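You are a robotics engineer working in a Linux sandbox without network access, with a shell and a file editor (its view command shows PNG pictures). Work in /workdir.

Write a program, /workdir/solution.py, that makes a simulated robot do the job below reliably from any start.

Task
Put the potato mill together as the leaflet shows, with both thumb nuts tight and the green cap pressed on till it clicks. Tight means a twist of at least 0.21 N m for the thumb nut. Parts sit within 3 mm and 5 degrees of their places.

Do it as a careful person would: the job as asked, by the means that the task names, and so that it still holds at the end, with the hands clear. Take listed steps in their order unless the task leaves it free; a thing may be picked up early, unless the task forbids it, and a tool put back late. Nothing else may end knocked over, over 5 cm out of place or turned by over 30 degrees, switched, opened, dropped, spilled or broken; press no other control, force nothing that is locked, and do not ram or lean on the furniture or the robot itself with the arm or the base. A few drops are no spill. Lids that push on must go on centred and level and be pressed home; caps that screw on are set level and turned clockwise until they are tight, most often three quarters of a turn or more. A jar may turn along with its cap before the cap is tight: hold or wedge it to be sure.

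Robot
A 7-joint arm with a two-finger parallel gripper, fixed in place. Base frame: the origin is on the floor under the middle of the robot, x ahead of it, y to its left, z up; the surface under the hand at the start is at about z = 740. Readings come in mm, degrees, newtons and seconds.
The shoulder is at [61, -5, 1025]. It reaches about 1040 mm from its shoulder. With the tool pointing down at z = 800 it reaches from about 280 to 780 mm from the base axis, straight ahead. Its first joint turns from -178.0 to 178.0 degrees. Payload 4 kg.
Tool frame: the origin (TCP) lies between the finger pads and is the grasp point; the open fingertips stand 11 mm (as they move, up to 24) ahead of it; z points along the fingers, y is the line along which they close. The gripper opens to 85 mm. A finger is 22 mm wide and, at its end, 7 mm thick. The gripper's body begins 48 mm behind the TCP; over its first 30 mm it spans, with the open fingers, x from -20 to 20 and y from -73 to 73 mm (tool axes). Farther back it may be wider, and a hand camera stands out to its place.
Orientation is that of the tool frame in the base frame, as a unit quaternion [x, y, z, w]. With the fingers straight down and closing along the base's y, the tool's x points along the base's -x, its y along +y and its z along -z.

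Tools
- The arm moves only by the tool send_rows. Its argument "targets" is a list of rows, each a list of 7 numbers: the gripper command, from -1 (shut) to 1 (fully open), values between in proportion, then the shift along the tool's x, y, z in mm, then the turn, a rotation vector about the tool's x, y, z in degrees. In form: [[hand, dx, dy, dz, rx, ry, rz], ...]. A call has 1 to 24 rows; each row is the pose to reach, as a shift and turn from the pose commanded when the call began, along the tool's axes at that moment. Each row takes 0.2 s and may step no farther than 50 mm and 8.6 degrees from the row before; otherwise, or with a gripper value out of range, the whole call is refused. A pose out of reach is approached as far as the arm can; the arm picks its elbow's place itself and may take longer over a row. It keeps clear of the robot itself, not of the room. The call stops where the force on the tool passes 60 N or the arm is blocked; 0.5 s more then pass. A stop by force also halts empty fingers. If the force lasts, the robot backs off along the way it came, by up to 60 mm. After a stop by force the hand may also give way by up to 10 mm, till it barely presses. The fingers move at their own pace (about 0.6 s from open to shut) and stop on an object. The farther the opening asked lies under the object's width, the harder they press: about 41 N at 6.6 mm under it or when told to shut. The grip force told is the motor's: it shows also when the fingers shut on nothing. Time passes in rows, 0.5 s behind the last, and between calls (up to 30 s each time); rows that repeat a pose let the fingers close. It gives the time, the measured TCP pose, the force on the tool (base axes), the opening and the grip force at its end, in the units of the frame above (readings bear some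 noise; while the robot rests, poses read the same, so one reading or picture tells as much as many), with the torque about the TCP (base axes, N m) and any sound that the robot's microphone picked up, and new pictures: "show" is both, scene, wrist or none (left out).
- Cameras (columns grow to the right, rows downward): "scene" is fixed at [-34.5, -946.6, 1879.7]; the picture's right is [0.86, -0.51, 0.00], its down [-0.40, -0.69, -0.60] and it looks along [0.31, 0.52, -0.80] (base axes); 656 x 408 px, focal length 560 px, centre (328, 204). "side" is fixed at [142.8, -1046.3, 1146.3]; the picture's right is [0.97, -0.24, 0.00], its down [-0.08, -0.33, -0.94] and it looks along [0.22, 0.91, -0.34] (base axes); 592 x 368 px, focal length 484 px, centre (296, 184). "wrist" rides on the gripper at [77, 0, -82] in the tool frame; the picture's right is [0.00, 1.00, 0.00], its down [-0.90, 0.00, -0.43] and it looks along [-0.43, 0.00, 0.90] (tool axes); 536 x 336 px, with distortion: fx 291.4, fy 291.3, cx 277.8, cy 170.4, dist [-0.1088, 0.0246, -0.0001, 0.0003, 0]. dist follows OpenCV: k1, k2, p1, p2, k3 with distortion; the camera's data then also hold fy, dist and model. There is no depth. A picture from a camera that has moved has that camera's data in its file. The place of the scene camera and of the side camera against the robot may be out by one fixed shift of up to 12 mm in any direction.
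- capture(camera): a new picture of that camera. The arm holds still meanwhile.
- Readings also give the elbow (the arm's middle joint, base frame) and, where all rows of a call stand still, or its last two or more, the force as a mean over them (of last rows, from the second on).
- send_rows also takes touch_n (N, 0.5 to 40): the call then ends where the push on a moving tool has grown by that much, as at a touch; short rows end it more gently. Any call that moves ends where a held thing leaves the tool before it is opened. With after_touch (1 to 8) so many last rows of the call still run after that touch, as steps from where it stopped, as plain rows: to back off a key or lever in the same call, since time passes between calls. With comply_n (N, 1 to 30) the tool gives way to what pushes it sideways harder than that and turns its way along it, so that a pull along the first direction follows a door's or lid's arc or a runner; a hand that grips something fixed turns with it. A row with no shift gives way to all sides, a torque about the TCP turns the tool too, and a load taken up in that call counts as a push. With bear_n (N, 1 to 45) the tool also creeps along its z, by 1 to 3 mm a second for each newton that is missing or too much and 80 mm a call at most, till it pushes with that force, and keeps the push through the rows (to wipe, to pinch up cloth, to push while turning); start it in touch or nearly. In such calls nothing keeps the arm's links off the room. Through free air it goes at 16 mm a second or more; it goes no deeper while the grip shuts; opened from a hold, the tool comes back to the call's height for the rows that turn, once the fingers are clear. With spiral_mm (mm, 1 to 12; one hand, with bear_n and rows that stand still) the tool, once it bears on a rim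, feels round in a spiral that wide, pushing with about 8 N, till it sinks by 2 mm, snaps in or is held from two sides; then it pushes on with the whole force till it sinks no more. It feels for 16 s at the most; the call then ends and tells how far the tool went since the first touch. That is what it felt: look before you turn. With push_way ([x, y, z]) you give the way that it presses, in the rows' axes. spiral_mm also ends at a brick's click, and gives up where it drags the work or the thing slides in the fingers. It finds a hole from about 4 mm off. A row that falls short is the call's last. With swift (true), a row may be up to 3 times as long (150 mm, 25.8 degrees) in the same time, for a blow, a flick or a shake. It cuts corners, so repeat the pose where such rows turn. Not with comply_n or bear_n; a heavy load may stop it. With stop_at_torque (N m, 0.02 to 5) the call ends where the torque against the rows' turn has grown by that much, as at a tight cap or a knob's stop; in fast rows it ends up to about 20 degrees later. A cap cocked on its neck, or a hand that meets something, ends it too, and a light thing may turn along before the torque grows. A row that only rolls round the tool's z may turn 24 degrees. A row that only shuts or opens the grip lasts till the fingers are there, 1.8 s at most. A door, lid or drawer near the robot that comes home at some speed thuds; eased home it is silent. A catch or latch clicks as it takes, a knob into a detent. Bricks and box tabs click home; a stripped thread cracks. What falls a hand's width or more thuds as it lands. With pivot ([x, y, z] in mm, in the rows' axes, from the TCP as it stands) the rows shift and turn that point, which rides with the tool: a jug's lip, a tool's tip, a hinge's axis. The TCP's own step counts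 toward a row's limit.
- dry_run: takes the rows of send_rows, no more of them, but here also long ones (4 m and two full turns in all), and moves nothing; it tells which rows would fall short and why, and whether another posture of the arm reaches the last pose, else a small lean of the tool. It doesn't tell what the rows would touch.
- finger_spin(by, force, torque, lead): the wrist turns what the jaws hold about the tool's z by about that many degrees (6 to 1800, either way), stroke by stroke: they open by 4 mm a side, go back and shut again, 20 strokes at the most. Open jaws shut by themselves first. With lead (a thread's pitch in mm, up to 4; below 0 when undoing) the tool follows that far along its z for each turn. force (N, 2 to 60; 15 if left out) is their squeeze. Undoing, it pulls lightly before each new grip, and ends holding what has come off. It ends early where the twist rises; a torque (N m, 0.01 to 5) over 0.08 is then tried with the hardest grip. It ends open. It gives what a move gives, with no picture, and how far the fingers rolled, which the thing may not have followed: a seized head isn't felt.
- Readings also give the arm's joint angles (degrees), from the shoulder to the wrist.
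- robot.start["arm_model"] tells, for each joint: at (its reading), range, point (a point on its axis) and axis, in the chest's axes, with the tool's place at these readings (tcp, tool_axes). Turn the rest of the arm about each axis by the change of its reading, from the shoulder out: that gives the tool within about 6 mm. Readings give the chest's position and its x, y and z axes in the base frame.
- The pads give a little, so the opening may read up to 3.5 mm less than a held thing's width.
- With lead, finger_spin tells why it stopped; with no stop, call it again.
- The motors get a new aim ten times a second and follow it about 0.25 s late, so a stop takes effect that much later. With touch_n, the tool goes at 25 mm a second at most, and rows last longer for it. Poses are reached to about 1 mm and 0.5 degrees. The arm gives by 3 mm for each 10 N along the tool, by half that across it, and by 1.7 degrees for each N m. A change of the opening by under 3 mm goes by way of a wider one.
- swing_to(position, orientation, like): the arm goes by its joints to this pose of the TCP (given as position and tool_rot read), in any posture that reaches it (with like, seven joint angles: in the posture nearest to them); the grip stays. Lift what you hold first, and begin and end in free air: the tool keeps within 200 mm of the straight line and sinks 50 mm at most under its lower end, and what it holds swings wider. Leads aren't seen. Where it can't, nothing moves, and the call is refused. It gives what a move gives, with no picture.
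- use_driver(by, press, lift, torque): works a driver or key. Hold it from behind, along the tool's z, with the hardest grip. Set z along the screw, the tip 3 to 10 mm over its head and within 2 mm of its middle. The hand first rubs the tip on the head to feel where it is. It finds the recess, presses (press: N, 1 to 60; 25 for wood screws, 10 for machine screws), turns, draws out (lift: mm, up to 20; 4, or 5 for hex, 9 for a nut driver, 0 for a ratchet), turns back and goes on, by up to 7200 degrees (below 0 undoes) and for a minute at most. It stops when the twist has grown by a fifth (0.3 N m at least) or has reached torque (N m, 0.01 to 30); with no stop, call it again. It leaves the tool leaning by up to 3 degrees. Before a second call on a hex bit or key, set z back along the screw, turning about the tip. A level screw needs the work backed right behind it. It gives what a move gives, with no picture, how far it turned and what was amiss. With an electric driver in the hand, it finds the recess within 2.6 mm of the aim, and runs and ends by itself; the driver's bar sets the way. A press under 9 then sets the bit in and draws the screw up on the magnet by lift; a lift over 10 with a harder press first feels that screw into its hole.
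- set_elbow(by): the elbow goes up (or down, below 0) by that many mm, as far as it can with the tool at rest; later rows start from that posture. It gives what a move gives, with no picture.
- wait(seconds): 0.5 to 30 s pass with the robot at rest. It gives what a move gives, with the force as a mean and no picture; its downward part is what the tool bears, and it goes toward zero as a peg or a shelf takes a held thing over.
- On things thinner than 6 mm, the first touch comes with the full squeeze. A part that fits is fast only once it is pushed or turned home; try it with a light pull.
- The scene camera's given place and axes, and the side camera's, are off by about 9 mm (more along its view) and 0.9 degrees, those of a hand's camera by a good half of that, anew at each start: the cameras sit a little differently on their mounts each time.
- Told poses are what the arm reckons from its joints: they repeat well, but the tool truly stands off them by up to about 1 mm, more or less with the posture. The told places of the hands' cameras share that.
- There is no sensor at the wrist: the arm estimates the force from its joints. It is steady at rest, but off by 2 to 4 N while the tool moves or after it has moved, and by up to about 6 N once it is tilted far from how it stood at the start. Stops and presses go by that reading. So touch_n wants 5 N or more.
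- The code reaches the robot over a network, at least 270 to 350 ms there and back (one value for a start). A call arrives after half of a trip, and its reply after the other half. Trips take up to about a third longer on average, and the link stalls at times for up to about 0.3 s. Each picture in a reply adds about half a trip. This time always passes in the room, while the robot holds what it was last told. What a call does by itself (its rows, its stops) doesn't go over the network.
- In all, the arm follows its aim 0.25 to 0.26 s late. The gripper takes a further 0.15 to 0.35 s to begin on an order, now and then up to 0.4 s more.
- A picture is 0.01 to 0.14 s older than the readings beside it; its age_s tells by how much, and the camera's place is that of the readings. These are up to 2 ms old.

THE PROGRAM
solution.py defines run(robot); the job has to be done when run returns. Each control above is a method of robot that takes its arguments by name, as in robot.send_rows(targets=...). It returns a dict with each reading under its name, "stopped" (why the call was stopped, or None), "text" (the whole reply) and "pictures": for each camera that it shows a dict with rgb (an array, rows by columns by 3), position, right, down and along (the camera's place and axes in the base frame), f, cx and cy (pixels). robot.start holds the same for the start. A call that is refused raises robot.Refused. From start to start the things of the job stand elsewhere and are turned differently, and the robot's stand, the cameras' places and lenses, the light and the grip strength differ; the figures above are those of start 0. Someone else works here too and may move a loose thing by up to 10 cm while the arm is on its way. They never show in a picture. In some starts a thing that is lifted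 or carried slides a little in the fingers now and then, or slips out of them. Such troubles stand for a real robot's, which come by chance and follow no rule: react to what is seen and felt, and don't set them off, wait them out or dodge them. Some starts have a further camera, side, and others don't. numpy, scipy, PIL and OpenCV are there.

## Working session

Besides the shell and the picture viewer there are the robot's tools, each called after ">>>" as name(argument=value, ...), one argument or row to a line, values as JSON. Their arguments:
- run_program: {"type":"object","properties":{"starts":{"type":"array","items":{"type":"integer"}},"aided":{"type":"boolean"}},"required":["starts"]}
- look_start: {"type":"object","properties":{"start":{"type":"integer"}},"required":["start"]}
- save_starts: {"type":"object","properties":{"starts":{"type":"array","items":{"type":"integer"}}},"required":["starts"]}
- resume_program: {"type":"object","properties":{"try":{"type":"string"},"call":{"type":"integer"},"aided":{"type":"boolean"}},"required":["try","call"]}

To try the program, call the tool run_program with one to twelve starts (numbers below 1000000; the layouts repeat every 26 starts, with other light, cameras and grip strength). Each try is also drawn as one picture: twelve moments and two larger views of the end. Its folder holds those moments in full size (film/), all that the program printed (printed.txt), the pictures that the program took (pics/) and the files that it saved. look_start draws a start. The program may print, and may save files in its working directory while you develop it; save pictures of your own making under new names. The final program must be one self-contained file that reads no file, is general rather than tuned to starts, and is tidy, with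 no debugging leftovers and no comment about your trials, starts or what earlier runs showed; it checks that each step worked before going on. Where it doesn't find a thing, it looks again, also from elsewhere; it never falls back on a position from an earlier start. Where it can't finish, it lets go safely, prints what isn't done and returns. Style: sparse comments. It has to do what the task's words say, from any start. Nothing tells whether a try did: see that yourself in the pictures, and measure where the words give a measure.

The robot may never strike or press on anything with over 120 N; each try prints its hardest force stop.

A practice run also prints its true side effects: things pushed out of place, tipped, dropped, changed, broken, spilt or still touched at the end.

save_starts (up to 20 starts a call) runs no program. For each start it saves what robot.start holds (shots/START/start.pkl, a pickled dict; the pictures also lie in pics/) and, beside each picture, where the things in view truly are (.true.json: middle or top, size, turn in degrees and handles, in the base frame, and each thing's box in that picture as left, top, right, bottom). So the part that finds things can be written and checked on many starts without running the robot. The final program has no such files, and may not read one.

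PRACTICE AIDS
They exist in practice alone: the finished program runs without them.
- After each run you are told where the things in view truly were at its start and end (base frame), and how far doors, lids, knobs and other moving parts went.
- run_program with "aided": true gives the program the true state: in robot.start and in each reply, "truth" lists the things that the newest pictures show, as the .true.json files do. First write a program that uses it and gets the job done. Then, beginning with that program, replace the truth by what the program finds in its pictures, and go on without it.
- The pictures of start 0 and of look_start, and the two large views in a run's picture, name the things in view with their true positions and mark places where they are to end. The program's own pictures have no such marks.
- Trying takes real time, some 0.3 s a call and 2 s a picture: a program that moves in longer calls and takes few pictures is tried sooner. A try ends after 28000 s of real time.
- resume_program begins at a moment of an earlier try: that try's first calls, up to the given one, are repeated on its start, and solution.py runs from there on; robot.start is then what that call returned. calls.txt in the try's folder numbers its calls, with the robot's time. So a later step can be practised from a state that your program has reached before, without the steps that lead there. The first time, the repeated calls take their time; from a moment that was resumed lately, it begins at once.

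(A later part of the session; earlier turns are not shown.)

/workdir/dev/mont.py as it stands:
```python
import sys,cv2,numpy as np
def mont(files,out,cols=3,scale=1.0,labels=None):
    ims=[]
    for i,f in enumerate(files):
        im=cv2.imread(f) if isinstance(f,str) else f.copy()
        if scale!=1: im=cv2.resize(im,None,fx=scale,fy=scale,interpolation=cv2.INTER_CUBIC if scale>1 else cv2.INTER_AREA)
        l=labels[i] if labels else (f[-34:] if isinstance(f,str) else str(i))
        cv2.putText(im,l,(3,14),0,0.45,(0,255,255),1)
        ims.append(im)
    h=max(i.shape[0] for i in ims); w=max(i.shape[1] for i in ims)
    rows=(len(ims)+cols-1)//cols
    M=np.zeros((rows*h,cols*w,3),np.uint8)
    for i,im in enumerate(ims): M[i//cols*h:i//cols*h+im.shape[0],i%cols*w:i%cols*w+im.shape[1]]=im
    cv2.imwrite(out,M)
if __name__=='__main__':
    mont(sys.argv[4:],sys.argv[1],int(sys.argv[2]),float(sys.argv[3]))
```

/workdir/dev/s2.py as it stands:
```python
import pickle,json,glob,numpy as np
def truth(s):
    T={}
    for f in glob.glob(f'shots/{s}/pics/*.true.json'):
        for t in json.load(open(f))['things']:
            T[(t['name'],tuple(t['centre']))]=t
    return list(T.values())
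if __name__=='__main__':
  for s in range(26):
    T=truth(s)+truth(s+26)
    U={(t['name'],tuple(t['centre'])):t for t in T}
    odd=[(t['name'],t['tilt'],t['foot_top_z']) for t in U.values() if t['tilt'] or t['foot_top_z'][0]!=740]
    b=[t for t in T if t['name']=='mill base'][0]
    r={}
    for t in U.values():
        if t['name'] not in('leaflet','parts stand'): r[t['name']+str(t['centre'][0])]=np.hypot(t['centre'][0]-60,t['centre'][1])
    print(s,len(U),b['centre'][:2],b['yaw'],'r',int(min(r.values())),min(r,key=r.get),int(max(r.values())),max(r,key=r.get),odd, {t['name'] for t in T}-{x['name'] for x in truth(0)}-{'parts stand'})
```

>>> run_program(
  starts=[0],
  aided=true,
)

```text
start 0: the program ran to its end; ended at 204 s after 167 calls; force stops 0; side effects: pressed on wallx- with the arm or base; picture: runs/005_start0/film.png
truly, at the start (base frame, mm): mill base middle [440.0, -166.0, 821.0], turned -85.0 degrees; catch bowl middle [285.0, 186.0, 766.0], turned -26.0 degrees; mill hopper middle [505.0, 189.0, 766.0], turned -161.0 degrees; sieve disc middle [246.0, -359.0, 749.0], turned 101.0 degrees; paddle spindle middle [222.0, -105.0, 788.0], turned 73.0 degrees; brass collar middle [418.0, -561.0, 752.0], turned -116.0 degrees; black sleeve middle [570.0, -433.0, 770.0], turned -127.0 degrees; cream sleeve middle [572.0, -205.0, 766.0], turned -85.0 degrees; black sleeve middle [331.0, -244.0, 770.0], turned -90.0 degrees; cream sleeve middle [555.0, -277.0, 766.0], turned 80.0 degrees; bridge bar middle [279.0, -95.0, 746.0], turned -89.0 degrees; mill crank middle [313.0, -484.0, 765.0], turned -156.0 degrees; thumb nut middle [339.0, -552.0, 747.0], turned -86.0 degrees; thumb nut middle [588.0, -518.0, 747.0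], turned 164.0 degrees; end cap middle [375.0, -381.0, 749.0], turned 49.0 degrees; leaflet middle [709.0, -142.0, 873.0], turned -88.0 degrees
truly, at the end (base frame, mm): mill base middle [440.0, -166.0, 821.0], turned -85.0 degrees; catch bowl middle [285.0, 186.0, 766.0], turned -26.0 degrees; mill hopper middle [505.0, 189.0, 766.0], turned -161.0 degrees; sieve disc middle [246.0, -359.0, 749.0], turned 101.0 degrees; paddle spindle middle [222.0, -105.0, 788.0], turned 73.0 degrees; brass collar middle [418.0, -561.0, 752.0], turned -116.0 degrees; black sleeve middle [570.0, -433.0, 770.0], turned -127.0 degrees; cream sleeve middle [572.0, -205.0, 766.0], turned -85.0 degrees; black sleeve middle [331.0, -244.0, 770.0], turned -90.0 degrees; cream sleeve middle [555.0, -277.0, 766.0], turned 80.0 degrees; bridge bar middle [279.0, -95.0, 746.0], turned -89.0 degrees; mill crank middle [313.0, -484.0, 765.0], turned -156.0 degrees; thumb nut middle [339.0, -552.0, 747.0], turned -86.0 degrees; thumb nut middle [588.0, -518.0, 747.0], turned 164.0 degrees; end cap middle [375.0, -381.0, 749.0], turned 49.0 degrees; parts stand middle [477.0, -415.0, 756.0], turned -90.0 degrees
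   ] [23.4, 62.9, 124.2, 145.1, -47.6, 85.0, -87.1]
spindle -17 None [-0.28914268 -0.02884886  0.2       ] [26.1, 65.4, 120.9, 141.4, -50.9, 88.0, -75.3]
spindle -60 None [ 19.         -12.62050808   0.3       ] [23.5, 69.2, 129.1, 145.0, -46.7, 92.8, -89.7]
spindle -60 None [ 0.4        -0.41923789 -0.1       ] [15.2, 74.1, 128.3, 141.6, -49.5, 98.9, -104.2]
spindle -107 None [  3.25256591 -14.62609512   0.4       ] [23.0, 70.3, 129.7, 144.7, -46.4, 94.0, -141.9]
spindle -107 None [-0.02884886 -0.01085732 -0.3       ] [12.7, 69.7, 128.4, 144.5, -47.5, 93.3, -146.9]
spindle -150 None [ -8.52050808 -13.3          0.4       ] [14.9, 78.5, 136.4, 144.2, -44.3, 104.5, -175.2]
spindle -150 None [33.68076211 11.5         0.5       ] [14.6, 78.3, 136.5, 144.3, -44.2, 104.4, -175.3]
sieve -60 None [0.7        0.06025404 0.3       ] [-15.8, 70.9, 89.9, 113.5, -72.6, 82.3, -112.1]
sieve -60 None [-0.6        -0.73847577  0.4       ] [-19.4, 72.5, 88.2, 102.8, -72.9, 84.8, -118.9]
cap -60 None [-0.8         0.06025404  0.3       ] [-10.2, 73.5, 88.8, 94.2, -73.2, 87.4, -136.0]
cap -60 None [0.         0.16152423 0.1       ] [-16.0, 74.7, 87.2, 83.0, -74.6, 89.3, -141.4]
crank -66 None [-0.36736643  0.33545458  0.1       ] [-27.2, 73.8, 87.5, 81.7, -73.4, 90.1, -137.5]
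crank -66 None [0.69580142 0.31272746 0.1       ] [-33.0, 74.9, 85.2, 68.2, -73.8, 91.4, -145.3]
crank -156 None [ 20.63545458 -28.43263357  -0.1       ] [-30.5, 86.2, 105.9, 76.5, -90.2, 105.9, -175.4]
crank -156 None [64.21272746 -7.09580142  0.        ] [-30.5, 86.1, 105.9, 76.6, -90.1, 105.9, -175.3]
nut -66 None [ 0.23263357  0.53545458 -0.1       ] [-35.9, 81.4, 94.8, 62.8, -85.0, 98.4, -146.9]
nut -66 None [ 0.19580142 -0.68727254 -0.7       ] [-43.2, 81.1, 92.2, 44.8, -85.1, 97.9, -157.7]
collar -66 None [0.33263357 0.73545458 0.9       ] [-36.5, 82.3, 93.1, 47.2, -86.4, 97.2, -161.9]
collar -66 None [-2.10419858  3.71272746 -0.4       ] [-47.6, 82.2, 90.0, 22.5, -87.0, 97.1, -175.7]
black -40 None [-0.36044443  0.3278761  -0.3       ] [-21.1, 80.3, 94.4, 42.6, -86.7, 100.4, -155.7]
black -40 None [-0.96266659  1.26725658  0.3       ] [-35.4, 80.0, 90.4, 9.1, -88.7, 99.6, -175.6]
cream 0 None [-0.3  0.7 -0.5] [3.1, 63.6, 87.4, 68.7, -64.1, 97.1, -113.4]
cream 0 None [ 0.7 -0.3  0.7] [-1.2, 65.8, 85.2, 55.2, -67.2, 100.3, -122.7]
stand 0 None [0.3 0.4 0.1] [-13.8, 68.5, 83.9, 68.5, -67.5, 92.4, -98.4]
stand 0 None [ 0.4 -0.3  0.9] [-15.4, 69.8, 81.4, 58.1, -68.6, 93.7, -107.4]
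257.97061371803284
```

```bash
cd /workdir; head -c 3500 runs/005_start0/printed.txt; head -20 runs/005_start0/calls.txt | cut -c1-200; python - <<'E'
import cv2,sys,glob
sys.path.insert(0,'dev')
from mont import mont
d='runs/005_start0/'
mont([d+x+'.png' for x in ['base_0_0','post_0_10','post_-90_60','hopper_60_10','hopper_0_60','hopper_-60_10','bowl_60_10','bowl_0_60','bridge_0_10','bridge_-90_60','stand_0_10','crank_-66_10']],'view/a.png',3,1.15)
E
```

```text
[{'name': 'mill base', 'centre': [440.0, -166.0, 821.0], 'size': [235.0, 140.0, 162.0], 'yaw': -85.0, 'tilt': 0, 'foot_top_z': [740.0, 902.0]}, {'name': 'catch bowl', 'centre': [285.0, 186.0, 766.0], 'size': [120.0, 120.0, 52.0], 'yaw': -26.0, 'tilt': 0, 'foot_top_z': [740.0, 792.0]}, {'name': 'mill hopper', 'centre': [505.0, 189.0, 766.0], 'size': [214.0, 138.0, 52.0], 'yaw': -161.0, 'tilt': 0, 'foot_top_z': [740.0, 792.0]}, {'name': 'sieve disc', 'centre': [246.0, -359.0, 749.0], 'size': [92.0, 92.0, 19.0], 'yaw': 101.0, 'tilt': 0, 'foot_top_z': [740.0, 759.0]}, {'name': 'paddle spindle', 'c
base 0 None [ 0.5 -1.   0.1] [9.6, 20.2, 45.9, 96.3, -15.4, 70.0, -140.2]
base -60 None [0.3 0.5 0.2] [27.7, 38.3, 87.6, 96.9, -38.8, 83.0, -175.4]
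base -120 None [-2.1 -0.4 -0.4] [19.3, 69.2, 122.8, 97.0, -62.4, 117.2, -175.3]
base 60 None [ 0.1 -1.3 -0.5] [27.3, 36.2, 84.8, 96.9, -36.8, 81.4, -57.2]
post 0 None [ 0.   0.6 -0.2] [10.3, 53.2, 86.8, 92.3, -53.3, 86.0, -100.4]
post 0 None [0.7 0.3 0.1] [8.5, 56.5, 84.8, 82.8, -55.9, 89.6, -107.3]
post -90 None [ 0.7 -0.3  0.2] [4.9, 76.1, 116.0, 93.1, -73.4, 114.3, -175.4]
post -90 None [ 1.  -0.6  0.2] [-2.7, 77.0, 115.5, 86.1, -77.2, 115.9, -175.3]
post -150 None [  7.36025404 -53.8         -0.4       ] [-2.7, 78.4, 117.6, 87.1, -78.6, 117.1, -175.2]
post -150 None [ 48.56152423 -28.5         -0.2       ] [-2.6, 78.4, 117.7, 87.5, -78.4, 117.1, -175.4]
hopper 60 stopped in row 4: the arm was blocked (forearm on something outside); the commanded pose is now the measured one [  6.6        -72.76025404  48.3       ] [56.8, 53.7, 88.7, 95.6, -54.4, 85.9, -108.1]
hopper 60 stopped in row 3: the arm was blocked (forearm on something outside); the commanded pose is now the measured one [ 11.3        -27.96152423  18.9       ] [57.2, 52.0, 73.7, 90.3, -53.2, 76.8, -106.5]
hopper 0 stopped in row 6: the arm was blocked (forearm on something outside); the commanded pose is now the measured one [11.5 -3.9 16.5] [58.2, 51.1, 69.4, 90.6, -52.3, 73.0, -135.6]
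hopper 0 None [0.  0.6 0.8] [53.8, 56.1, 67.6, 84.0, -52.6, 75.1, -161.8]
hopper -60 stopped in row 4: the arm was blocked (forearm on something outside); the commanded pose is now the measured one [ 47.2        -26.43974596  20.5       ] [55.1, 56.0, 73.7, 88.2, -56.1, 76.9, -173.0]
hopper -60 stopped in row 2: the arm was blocked (forearm on something outside); the commanded pose is now the measured one [ 24.         -11.53847577  32.3       ] [54.0, 57.5, 80.5, 90.5, -60.5, 81.2, -173.4]
bowl 60 stopped in row 2: the arm was blocked (forearm on something outside); the commanded pose is now the measured one [205.6        -65.46025404  81.4       ] [57.6, 52.8, 90.1, 91.9, -56.4, 89.1, -164.1]
bowl 60 stopped in row 2: the arm was blocked (forearm on something outside); the commanded pose is now the measured one [ 0.1        -0.46152423  0.4       ] [69.0, 43.8, 87.3, 101.8, -47.4, 80.2, -146.1]
bowl 0 stopped in row 7: the arm was blocked (forearm on something outside); the commanded pose is now the measured one [-1.8 12.   9. ] [95.3, 39.6, 84.0, 127.4, -50.4, 59.5, -140.2]
bowl 0 stopped in row 2: the arm was blocked (forearm on something outside); the commanded pose is now the measured one [-0.7 -0.6 -0.5] [86.4, 39.9, 79.5, 123.7, -49.2, 58.9, -158.6]
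bridge 0 None [0.2 0.4 0.1] [34.2, 17.9, 70.6, 137.3, -26.5, 39.9, -123.7]
bridge 0 None [-0.7  0.3 -0.1] [30.7, 24.1, 65.3, 129.9, -31.7, 44.4, -123.5]
bridge -90 None [0.  0.8 0.2] [37.1, 49.5, 106.3,1 1.1 s send_rows
2 2.3 s send_rows
3 3.3 s send_rows
4 3.6 s capture
5 6.2 s send_rows
6 7.2 s send_rows
7 7.5 s capture
8 9.2 s send_rows
9 10.2 s send_rows
10 10.6 s capture
11 15.4 s send_rows
12 16.4 s send_rows
13 16.8 s capture
14 19.3 s send_rows
15 20.3 s send_rows
16 20.6 s capture
17 21.9 s send_rows
18 22.9 s send_rows
19 23.2 s capture
20 26.7 s send_rows
```

View /workdir/view/a.png

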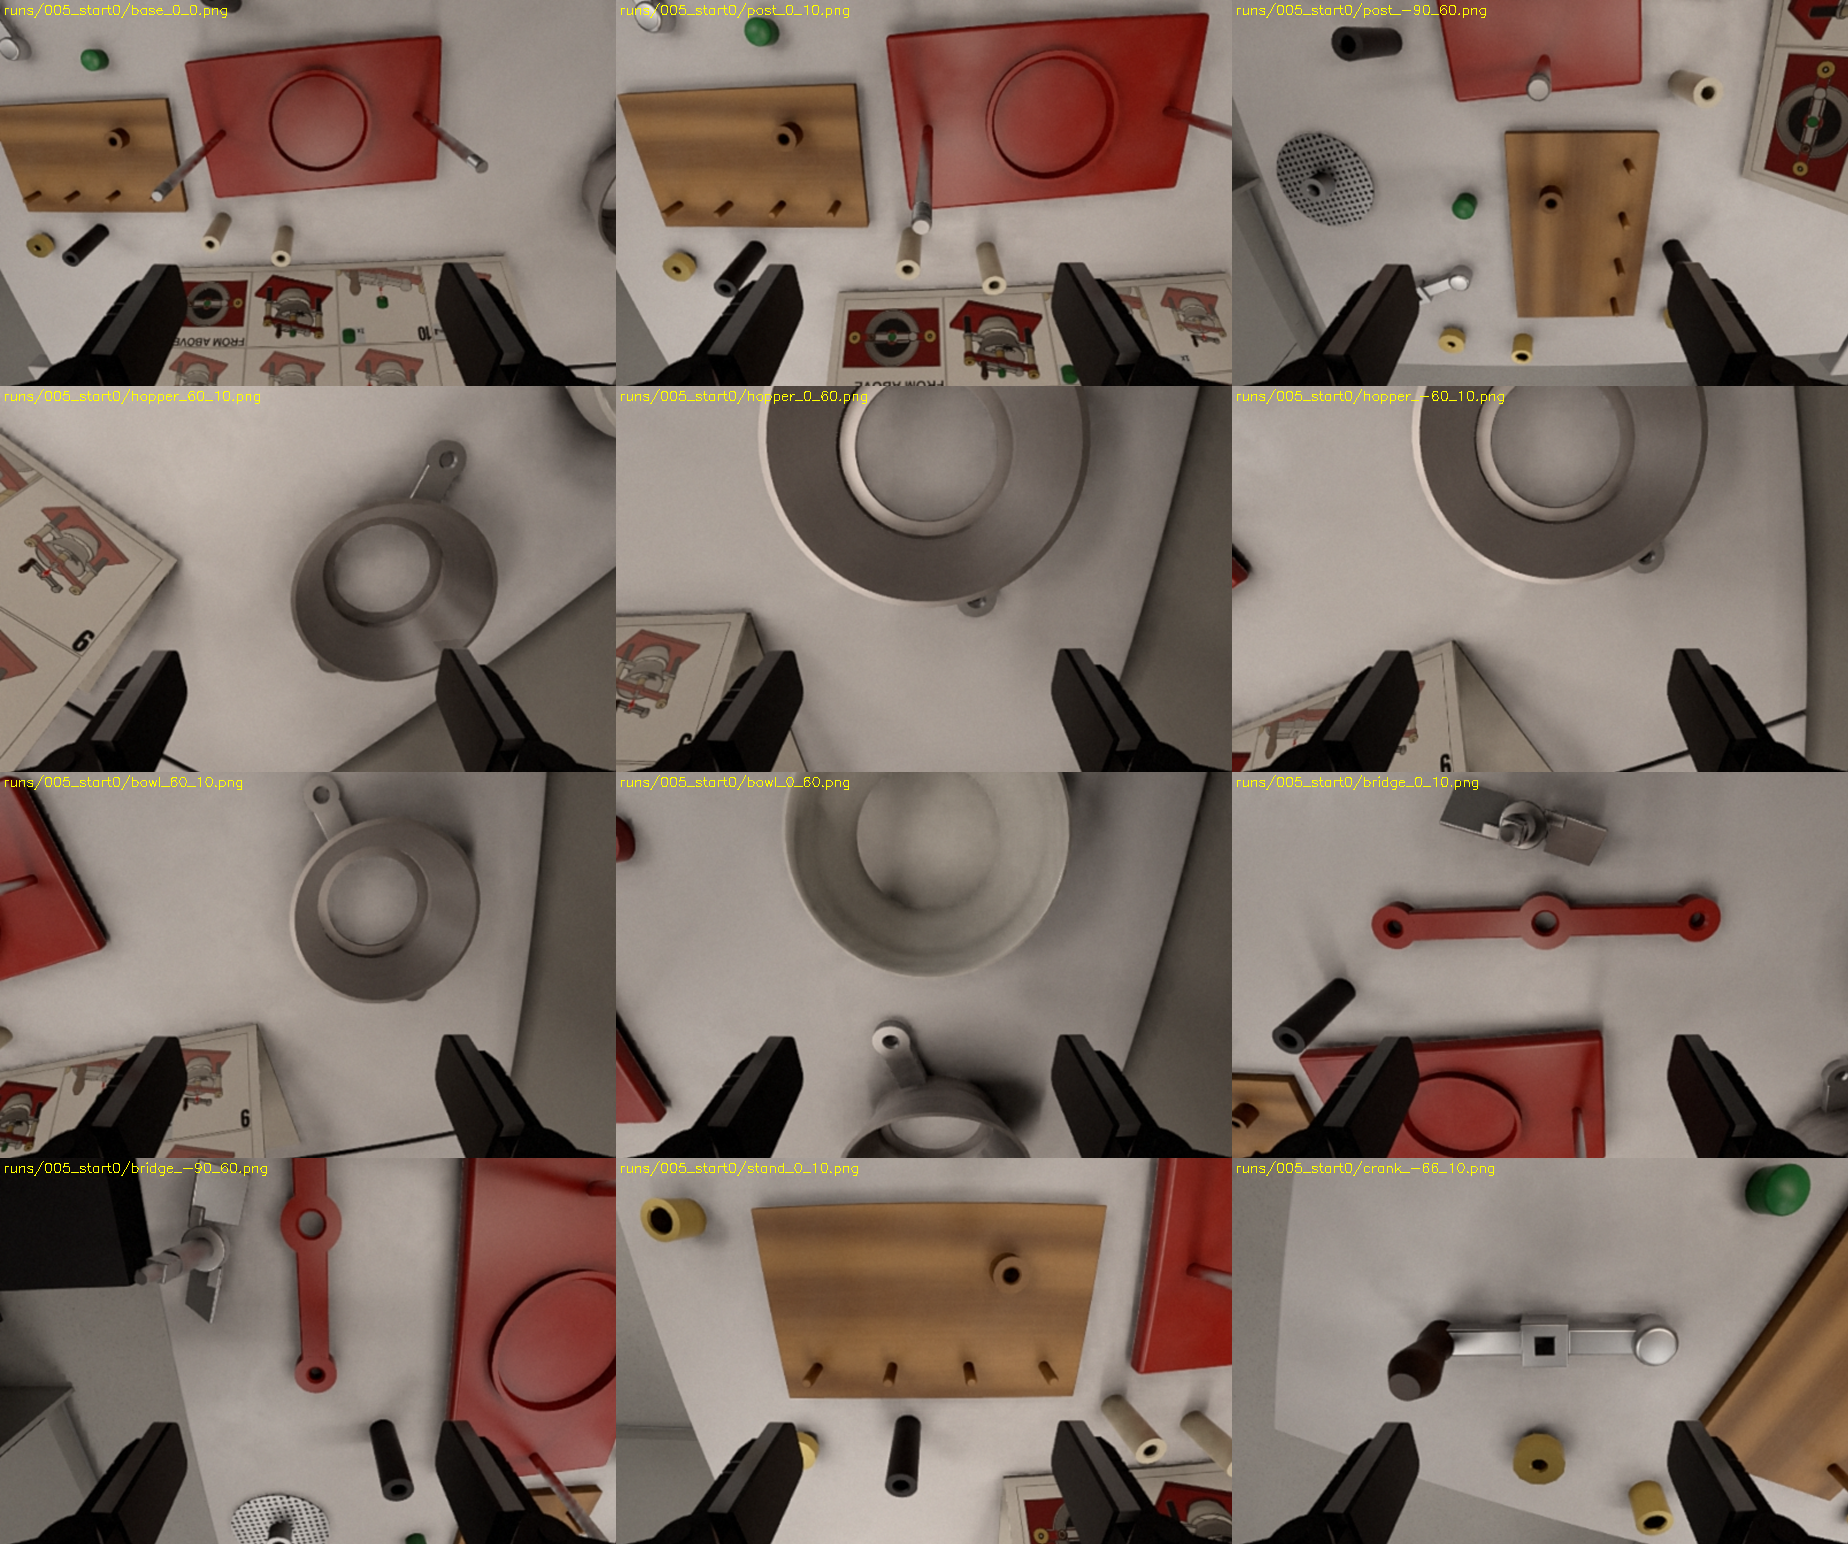

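View /workdir/runs/005_start0/film.png

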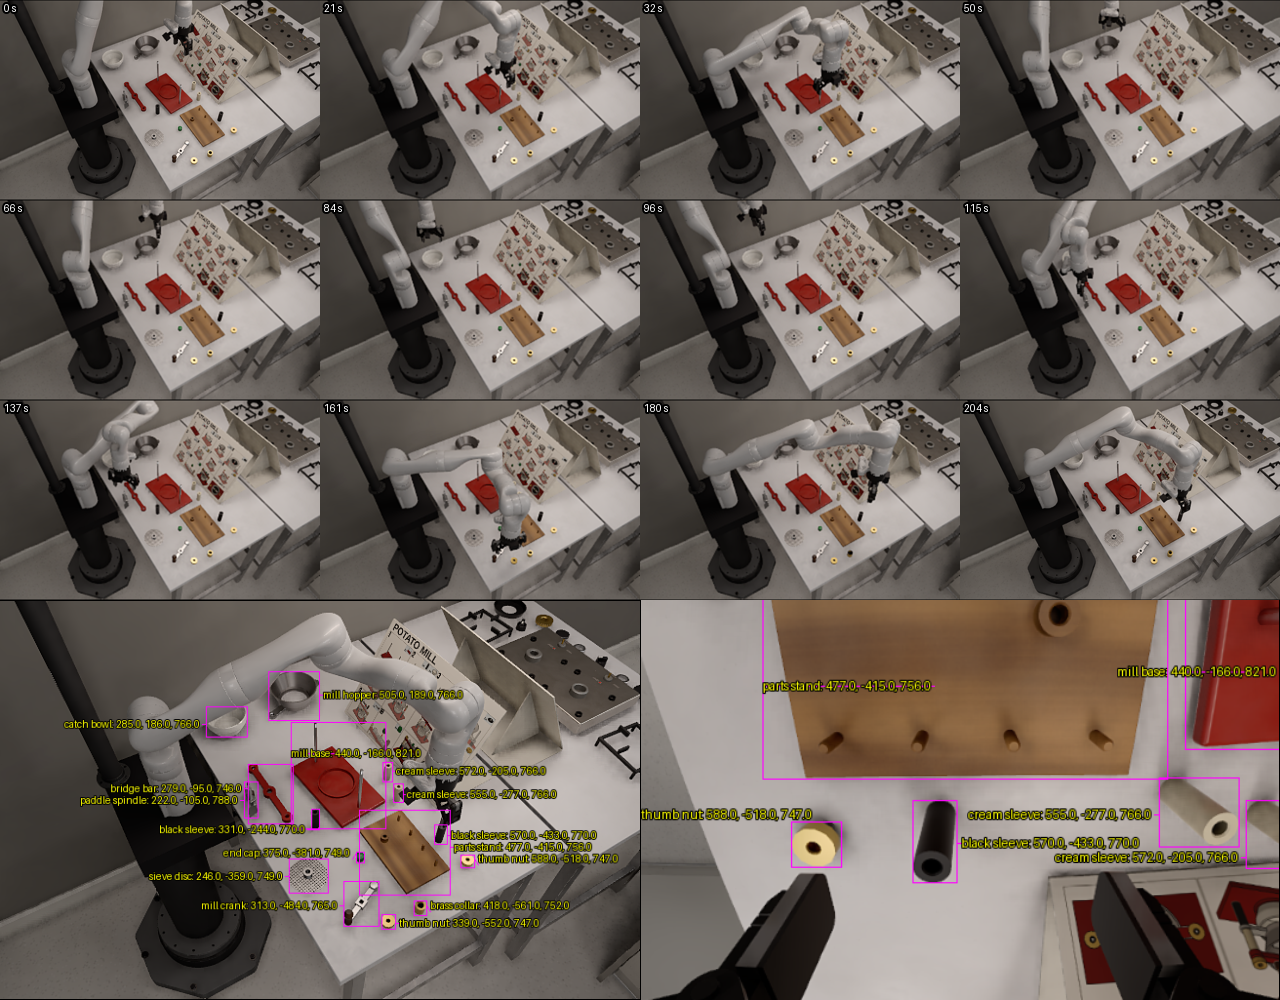

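```bash
cd /workdir; cat > dev/cam0.py <<'E'
import numpy as np,cv2,pickle
def proj(P,c):
    P=np.atleast_2d(P).astype(float)-c['position']
    z=P@c['along']; x=P@c['right']/z; y=P@c['down']/z
    if 'dist' in c:
        k=c['dist']; r=x*x+y*y; s=1+k[0]*r+k[1]*r*r
        x,y=x*s+2*k[2]*x*y+k[3]*(r+2*x*x),y*s+k[2]*(r+2*y*y)+2*k[3]*x*y
    return np.c_[x*c['f']+c['cx'],y*c.get('fy',c['f'])+c['cy']]
def load(f): return pickle.load(open(f,'rb'))['pictures']['wrist']
def crop(c,P,h,out=440):
    u=proj(P,c)[0]; s=out/(2*h)
    M=np.array([[s,0,out/2-u[0]*s],[0,s,out/2-u[1]*s]])
    return cv2.warpAffine(np.ascontiguousarray(c['rgb'][:,:,::-1]),M,(out,out),flags=cv2.INTER_CUBIC)
E
python - <<'E'
import cv2,sys,glob
sys.path.insert(0,'dev')
from mont import mont
from cam0 import *
d='runs/005_start0/'
L=[('spindle_-17_-20',[222,-105,790],100),('spindle_-17_30',[222,-105,790],100),('spindle_-60_-20',[222,-105,790],100),('spindle_-107_-20',[222,-105,790],100),
('spindle_-107_30',[222,-105,790],100),('sieve_-60_10',[246,-359,745],110),('cap_-60_10',[375,-381,750],40),('nut_-66_60',[339,-552,750],45),('collar_-66_60',[418,-561,750],45),('black_-40_10',[570,-433,780],60),('post_0_10',[448,-258,890],40),('crank_-66_60',[313,-484,750],70)]
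mont([crop(load(d+n+'.pkl'),P,h) for n,P,h in L],'view/a.png',4,1,[l[0] for l in L])
E
```

```text
(no output)
```

View /workdir/view/a.png

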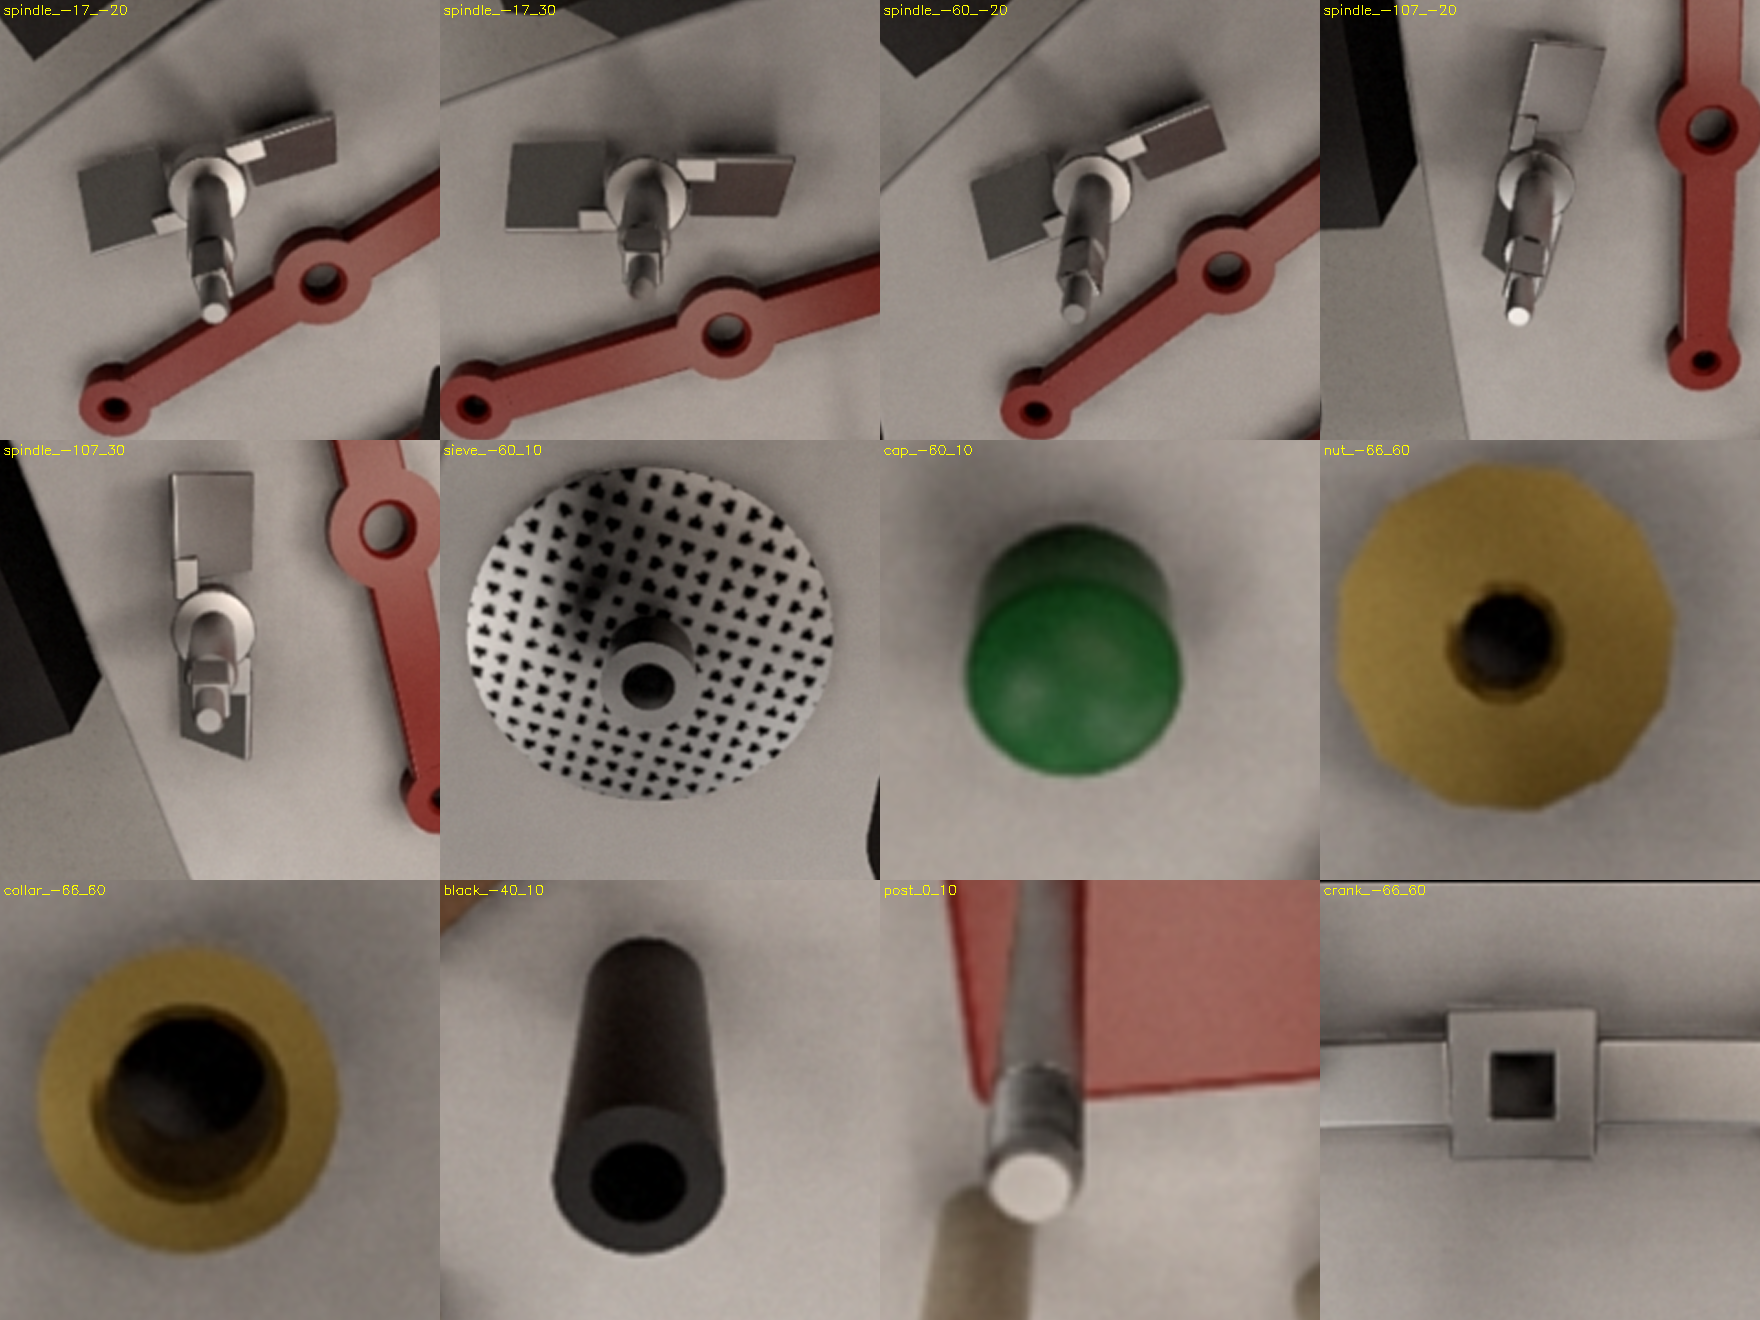

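```bash
cd /workdir
python - <<'E'
import sys,pickle; sys.path.insert(0,'dev')
from s2 import *
import cv2
from cam0 import proj
from mont import mont
ims=[]
for s in (0,1,2,3,6,9,11,12,13,17,21,24):
    c=pickle.load(open(f'shots/{s}/start.pkl','rb'))['pictures']['scene']
    X,Y=np.meshgrid(np.arange(-600,1100,3.5),np.arange(1100,-800,-3.5))
    u=proj(np.c_[X.ravel(),Y.ravel(),np.full(X.size,740)],c).astype(np.float32).reshape(*X.shape,2)
    im=cv2.remap(np.ascontiguousarray(c['rgb'][:,:,::-1]),u[...,0],u[...,1],cv2.INTER_LINEAR)
    for r in (230,730): cv2.circle(im,(int(660/3.5),int(1100/3.5)),int(r/3.5),(0,255,0),1)
    ims.append(im)
mont(ims,'view/a.png',4,0.85,[str(s) for s in (0,1,2,3,6,9,11,12,13,17,21,24)])
d=pickle.load(open('shots/1/start.pkl','rb'))
print(d['arm_model'])
ims=[]
for s in (0,11,37,33):
    d=pickle.load(open(f'shots/{s}/start.pkl','rb'))
    from cam0 import crop
    for k in('side','scene'):
        ims.append(crop(d['pictures'][k],np.array(d['position'])+[0,0,70],70,350))
mont(ims,'view/b.png',4,1)
E
```

```text
{'at': [63.36, 13.27, -0.2, 85.36, -0.01, 81.32, 116.22], 'range': [[-175.0, 175.0], [-126.0, 126.0], [-175.0, 175.0], [2.0, 145.0], [-175.0, 175.0], [-117.0, 117.0], [-175.0, 175.0]], 'point': [[60.0, 0.0, -128.4], [64.8, -2.4, 0.0], [92.2, 37.9, 204.8], [108.1, 83.9, 409.5], [194.2, 271.3, 378.3], [240.6, 365.1, 362.4], [240.4, 365.4, 194.9]], 'axis': [[0.0, 0.0, 1.0], [-0.8938, 0.4485, 0.0], [-0.1029, -0.2052, -0.9733], [-0.8953, 0.4454, 0.0008], [-0.4402, -0.8853, 0.15], [-0.8953, 0.4454, 0.0009], [0.0004, -0.0012, 1.0]], 'slides': [False, False, False, False, False, False, False], 'tcp': [240.3, 365.6, 52.9], 'tool_axes': [[-1.0, 0.004, 0.0004], [0.004, 1.0, 0.0012], [-0.0004, 0.0012, -1.0]]}
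```

View /workdir/view/a.png

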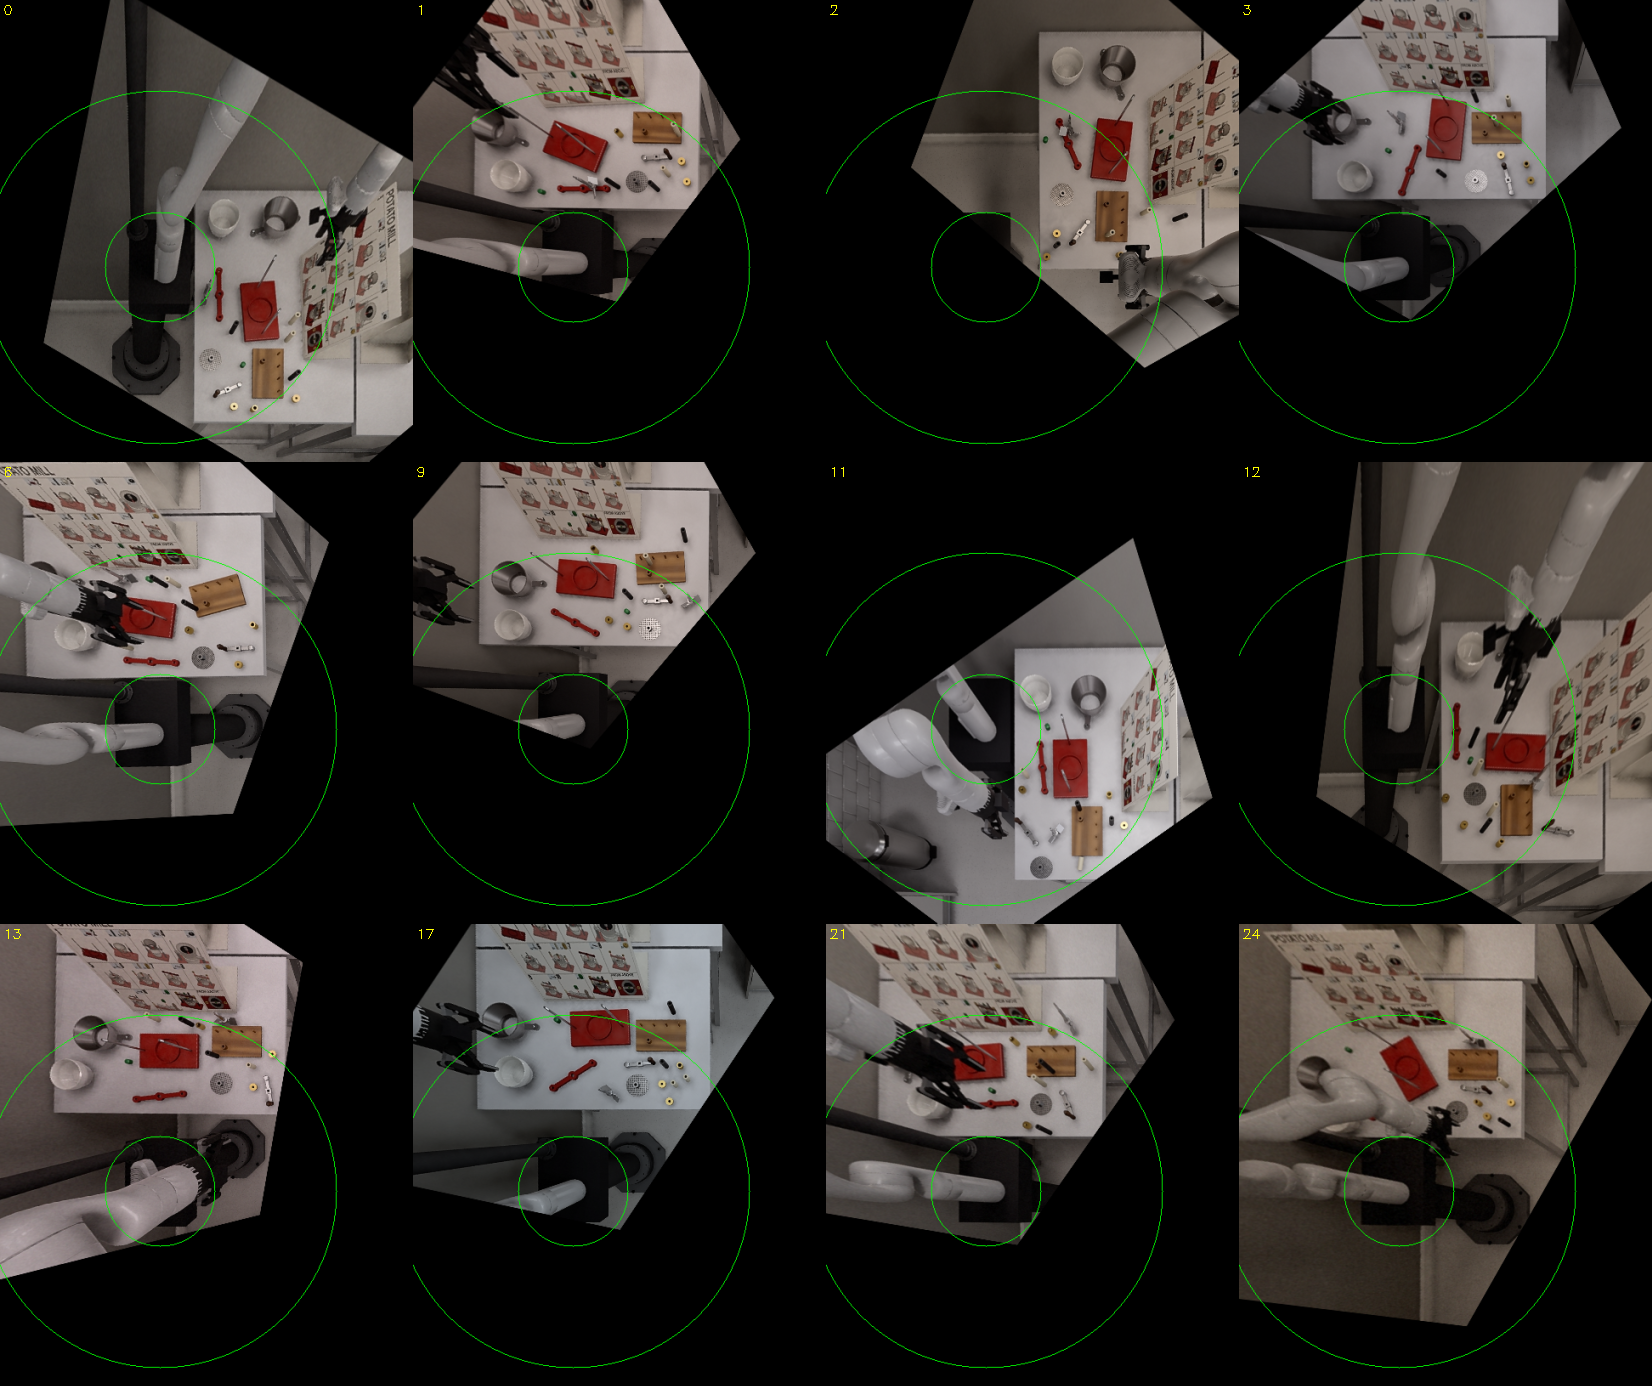

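View /workdir/view/b.png

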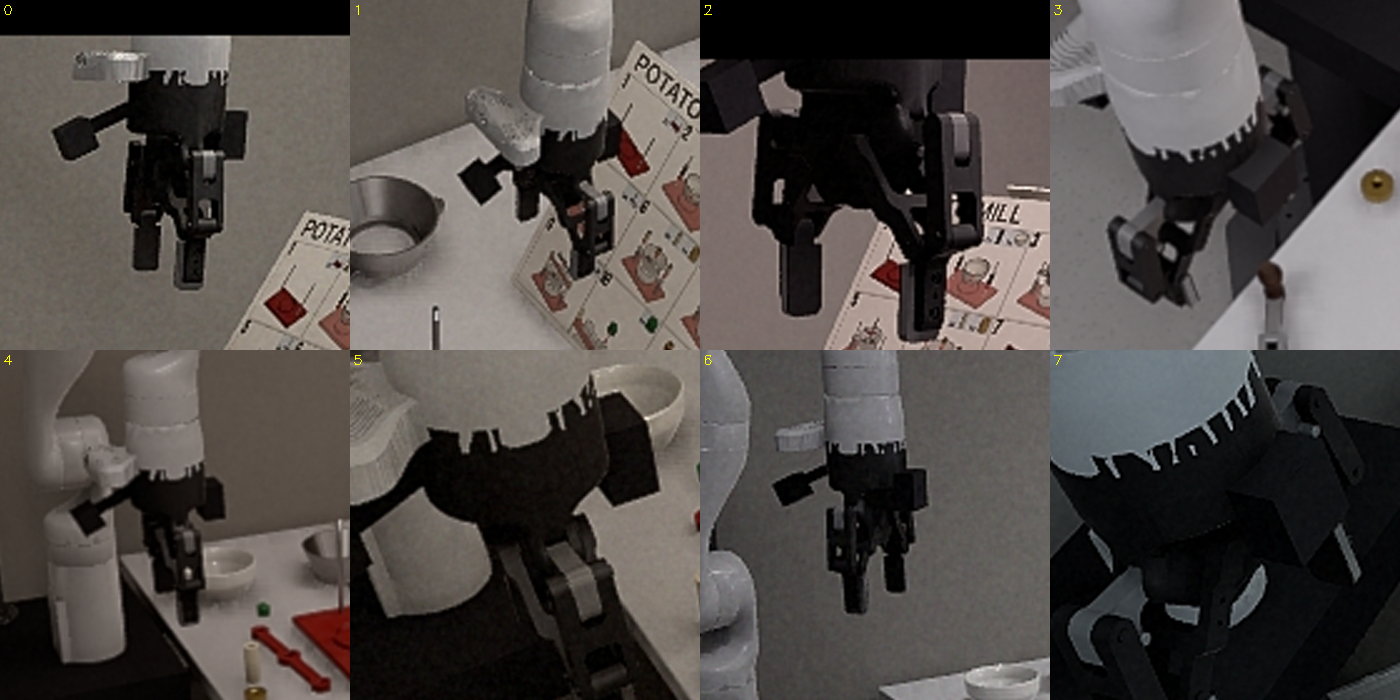

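```bash
cd /workdir
cat > dev/exp1.py <<'E'
import numpy as np, cv2, pickle, os, sys, time
from scipy.spatial.transform import Rotation as Rot
def rz(a):
    c,s=np.cos(np.radians(a)),np.sin(np.radians(a)); return np.array([[c,-s,0],[s,c,0],[0,0,1.]])
def ry(a):
    c,s=np.cos(np.radians(a)),np.sin(np.radians(a)); return np.array([[c,0,s],[0,1.,0],[-s,0,c]])
unit=lambda v: np.asarray(v,float)/np.linalg.norm(v)
S=np.array([60,0,1025.]); L1,L2,L3=420.8,314.3,309.5
def ik(p,R):
    W=p-L3*R[:,2]-S; az=np.degrees(np.arctan2(W[1],W[0]))
    if not 260<np.linalg.norm(W)<725: return None
    for j1 in ([az] if az<92 else [92,96,100]):
        a,b,c=rz(-j1)@W; d=np.hypot(a,c)
        if abs(b)>0.85*L2: continue
        k=(L1**2+d*d-L2**2+b*b)/(2*L1*d)
        if abs(k)>0.99: continue
        j2=90-np.degrees(np.arctan2(c,a)+np.arccos(k))
        f=(ry(-j2)@[a,b,c]-[0,0,L1])/L2
        j4=np.degrees(np.arccos(f[2])); j3=-np.degrees(np.arctan2(f[1],f[0]))
        M=(rz(j1)@ry(j2)@rz(-j3)@ry(j4)).T@R@rz(180)
        q=np.array([j1,j2,j3,j4,-np.degrees(np.arctan2(M[1,2],M[0,2])),np.degrees(np.arccos(M[2,2])),-np.degrees(np.arctan2(M[2,1],-M[2,0]))])
        if 12<q[5]<112 and abs(q[6])<160 and abs(q[4])<150: return q
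CAM=np.array([77.,0,-82]); RC=np.array([[0,1,0],[-.9026,0,-.4303],[-.4303,0,.9026]]).T
def view_pose(eye,tgt,q0):
    best=None
    for pull in (0,50,100,160):
        e=eye-pull*unit([*(eye-S)[:2],0])
        al=unit(tgt-e)
        for roll in range(0,360,15):
            r=unit(np.cross(rz(roll)[:,0],al)); R=np.c_[r,np.cross(al,r),al]@RC.T
            p=e-R@CAM; q=ik(p,R)
            if q is None: continue
            c=pull*0.5+0.1*np.abs(q-q0).max()+0.1*abs(q[6])+0.3*abs(q[4])
            if best is None or c<best[0]: best=(c,p,R,q)
    return best[1:]
def run(robot):
    t0=time.time(); o=robot.start; shots=[]
    C=np.array([t['centre'] for t in o['truth'] if t['name']=='mill base'][0]); C[2]=740
    e=unit([*(C-S)[:2],0]); az=np.degrees(np.arctan2(e[1],e[0]))
    for k,ph in enumerate([None,60,120,180,240,300]):
        off=np.zeros(3) if ph is None else 290*rz(az+ph)[:,0]
        p,R,q=view_pose(C+0.5*off-30*e+[0,0,440],C+off,np.array(o['joint angles']))
        try:
            t=o['time_s']
            o=robot.swing_to(position=p.tolist(),orientation=Rot.from_matrix(R).as_quat().tolist(),like=q.tolist())
            print(k,round(o['time_s']-t,1),o['stopped'],np.round(q),np.round(np.array(o['joint angles'])-q,1),np.round(o['position']-p,1))
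            if k==0: print(o['text'])
        except robot.Refused as x: print('refused',x,q); continue
        c=robot.capture(camera='wrist'); shots.append(dict(o=o,pic=c['pictures']['wrist'],truth=c['truth']))
        if k==0:
            c=robot.capture(camera='scene'); shots.append(dict(o=o,pic=c['pictures']['scene'],truth=c['truth']))
    pickle.dump(shots,open('survey.pkl','wb'))
    print('real',t0%10000,time.time()-t0)
E
cp dev/exp1.py solution.py; python - <<'E'
import sys,pickle; sys.path.insert(0,'dev')
from s2 import *
for s in range(40):
    c=pickle.load(open(f'shots/{s}/start.pkl','rb'))['pictures']['scene']
    a=c['position']+c['along']*(740-c['position'][2])/c['along'][2]
    b=[t for t in truth(s) if t['name']=='mill base'][0]
    print(np.round(a[:2]-b['centre'][:2]),end=' ')
E
```

```text
[-37. -37.] [145. -62.] [ -43. -119.] [ -3. -66.] [ 19. -27.] [  76. -152.] [ 17. -81.] [ 27. -93.] [ 3. 16.] [ 42. -10.] [ 25. -25.] [-124. -114.] [-3. 49.] [ 50. -91.] [58.  6.] [-20.  31.] [-23.  32.] [ 43. -98.] [53. 24.] [ 28. -61.] [131. -63.] [26. 63.] [125.  92.] [47. 23.] [ 13. -50.] [84. 39.] [-48.  45.] [ 60. -36.] [-213.  -73.] [ 19. -55.] [ 23. -19.] [  43. -122.] [ 45. -23.] [-47. -82.] [ 75. -31.] [13. 26.] [  46. -135.] [ 46. -45.] [-0. 65.] [ 38. -19.] 
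```

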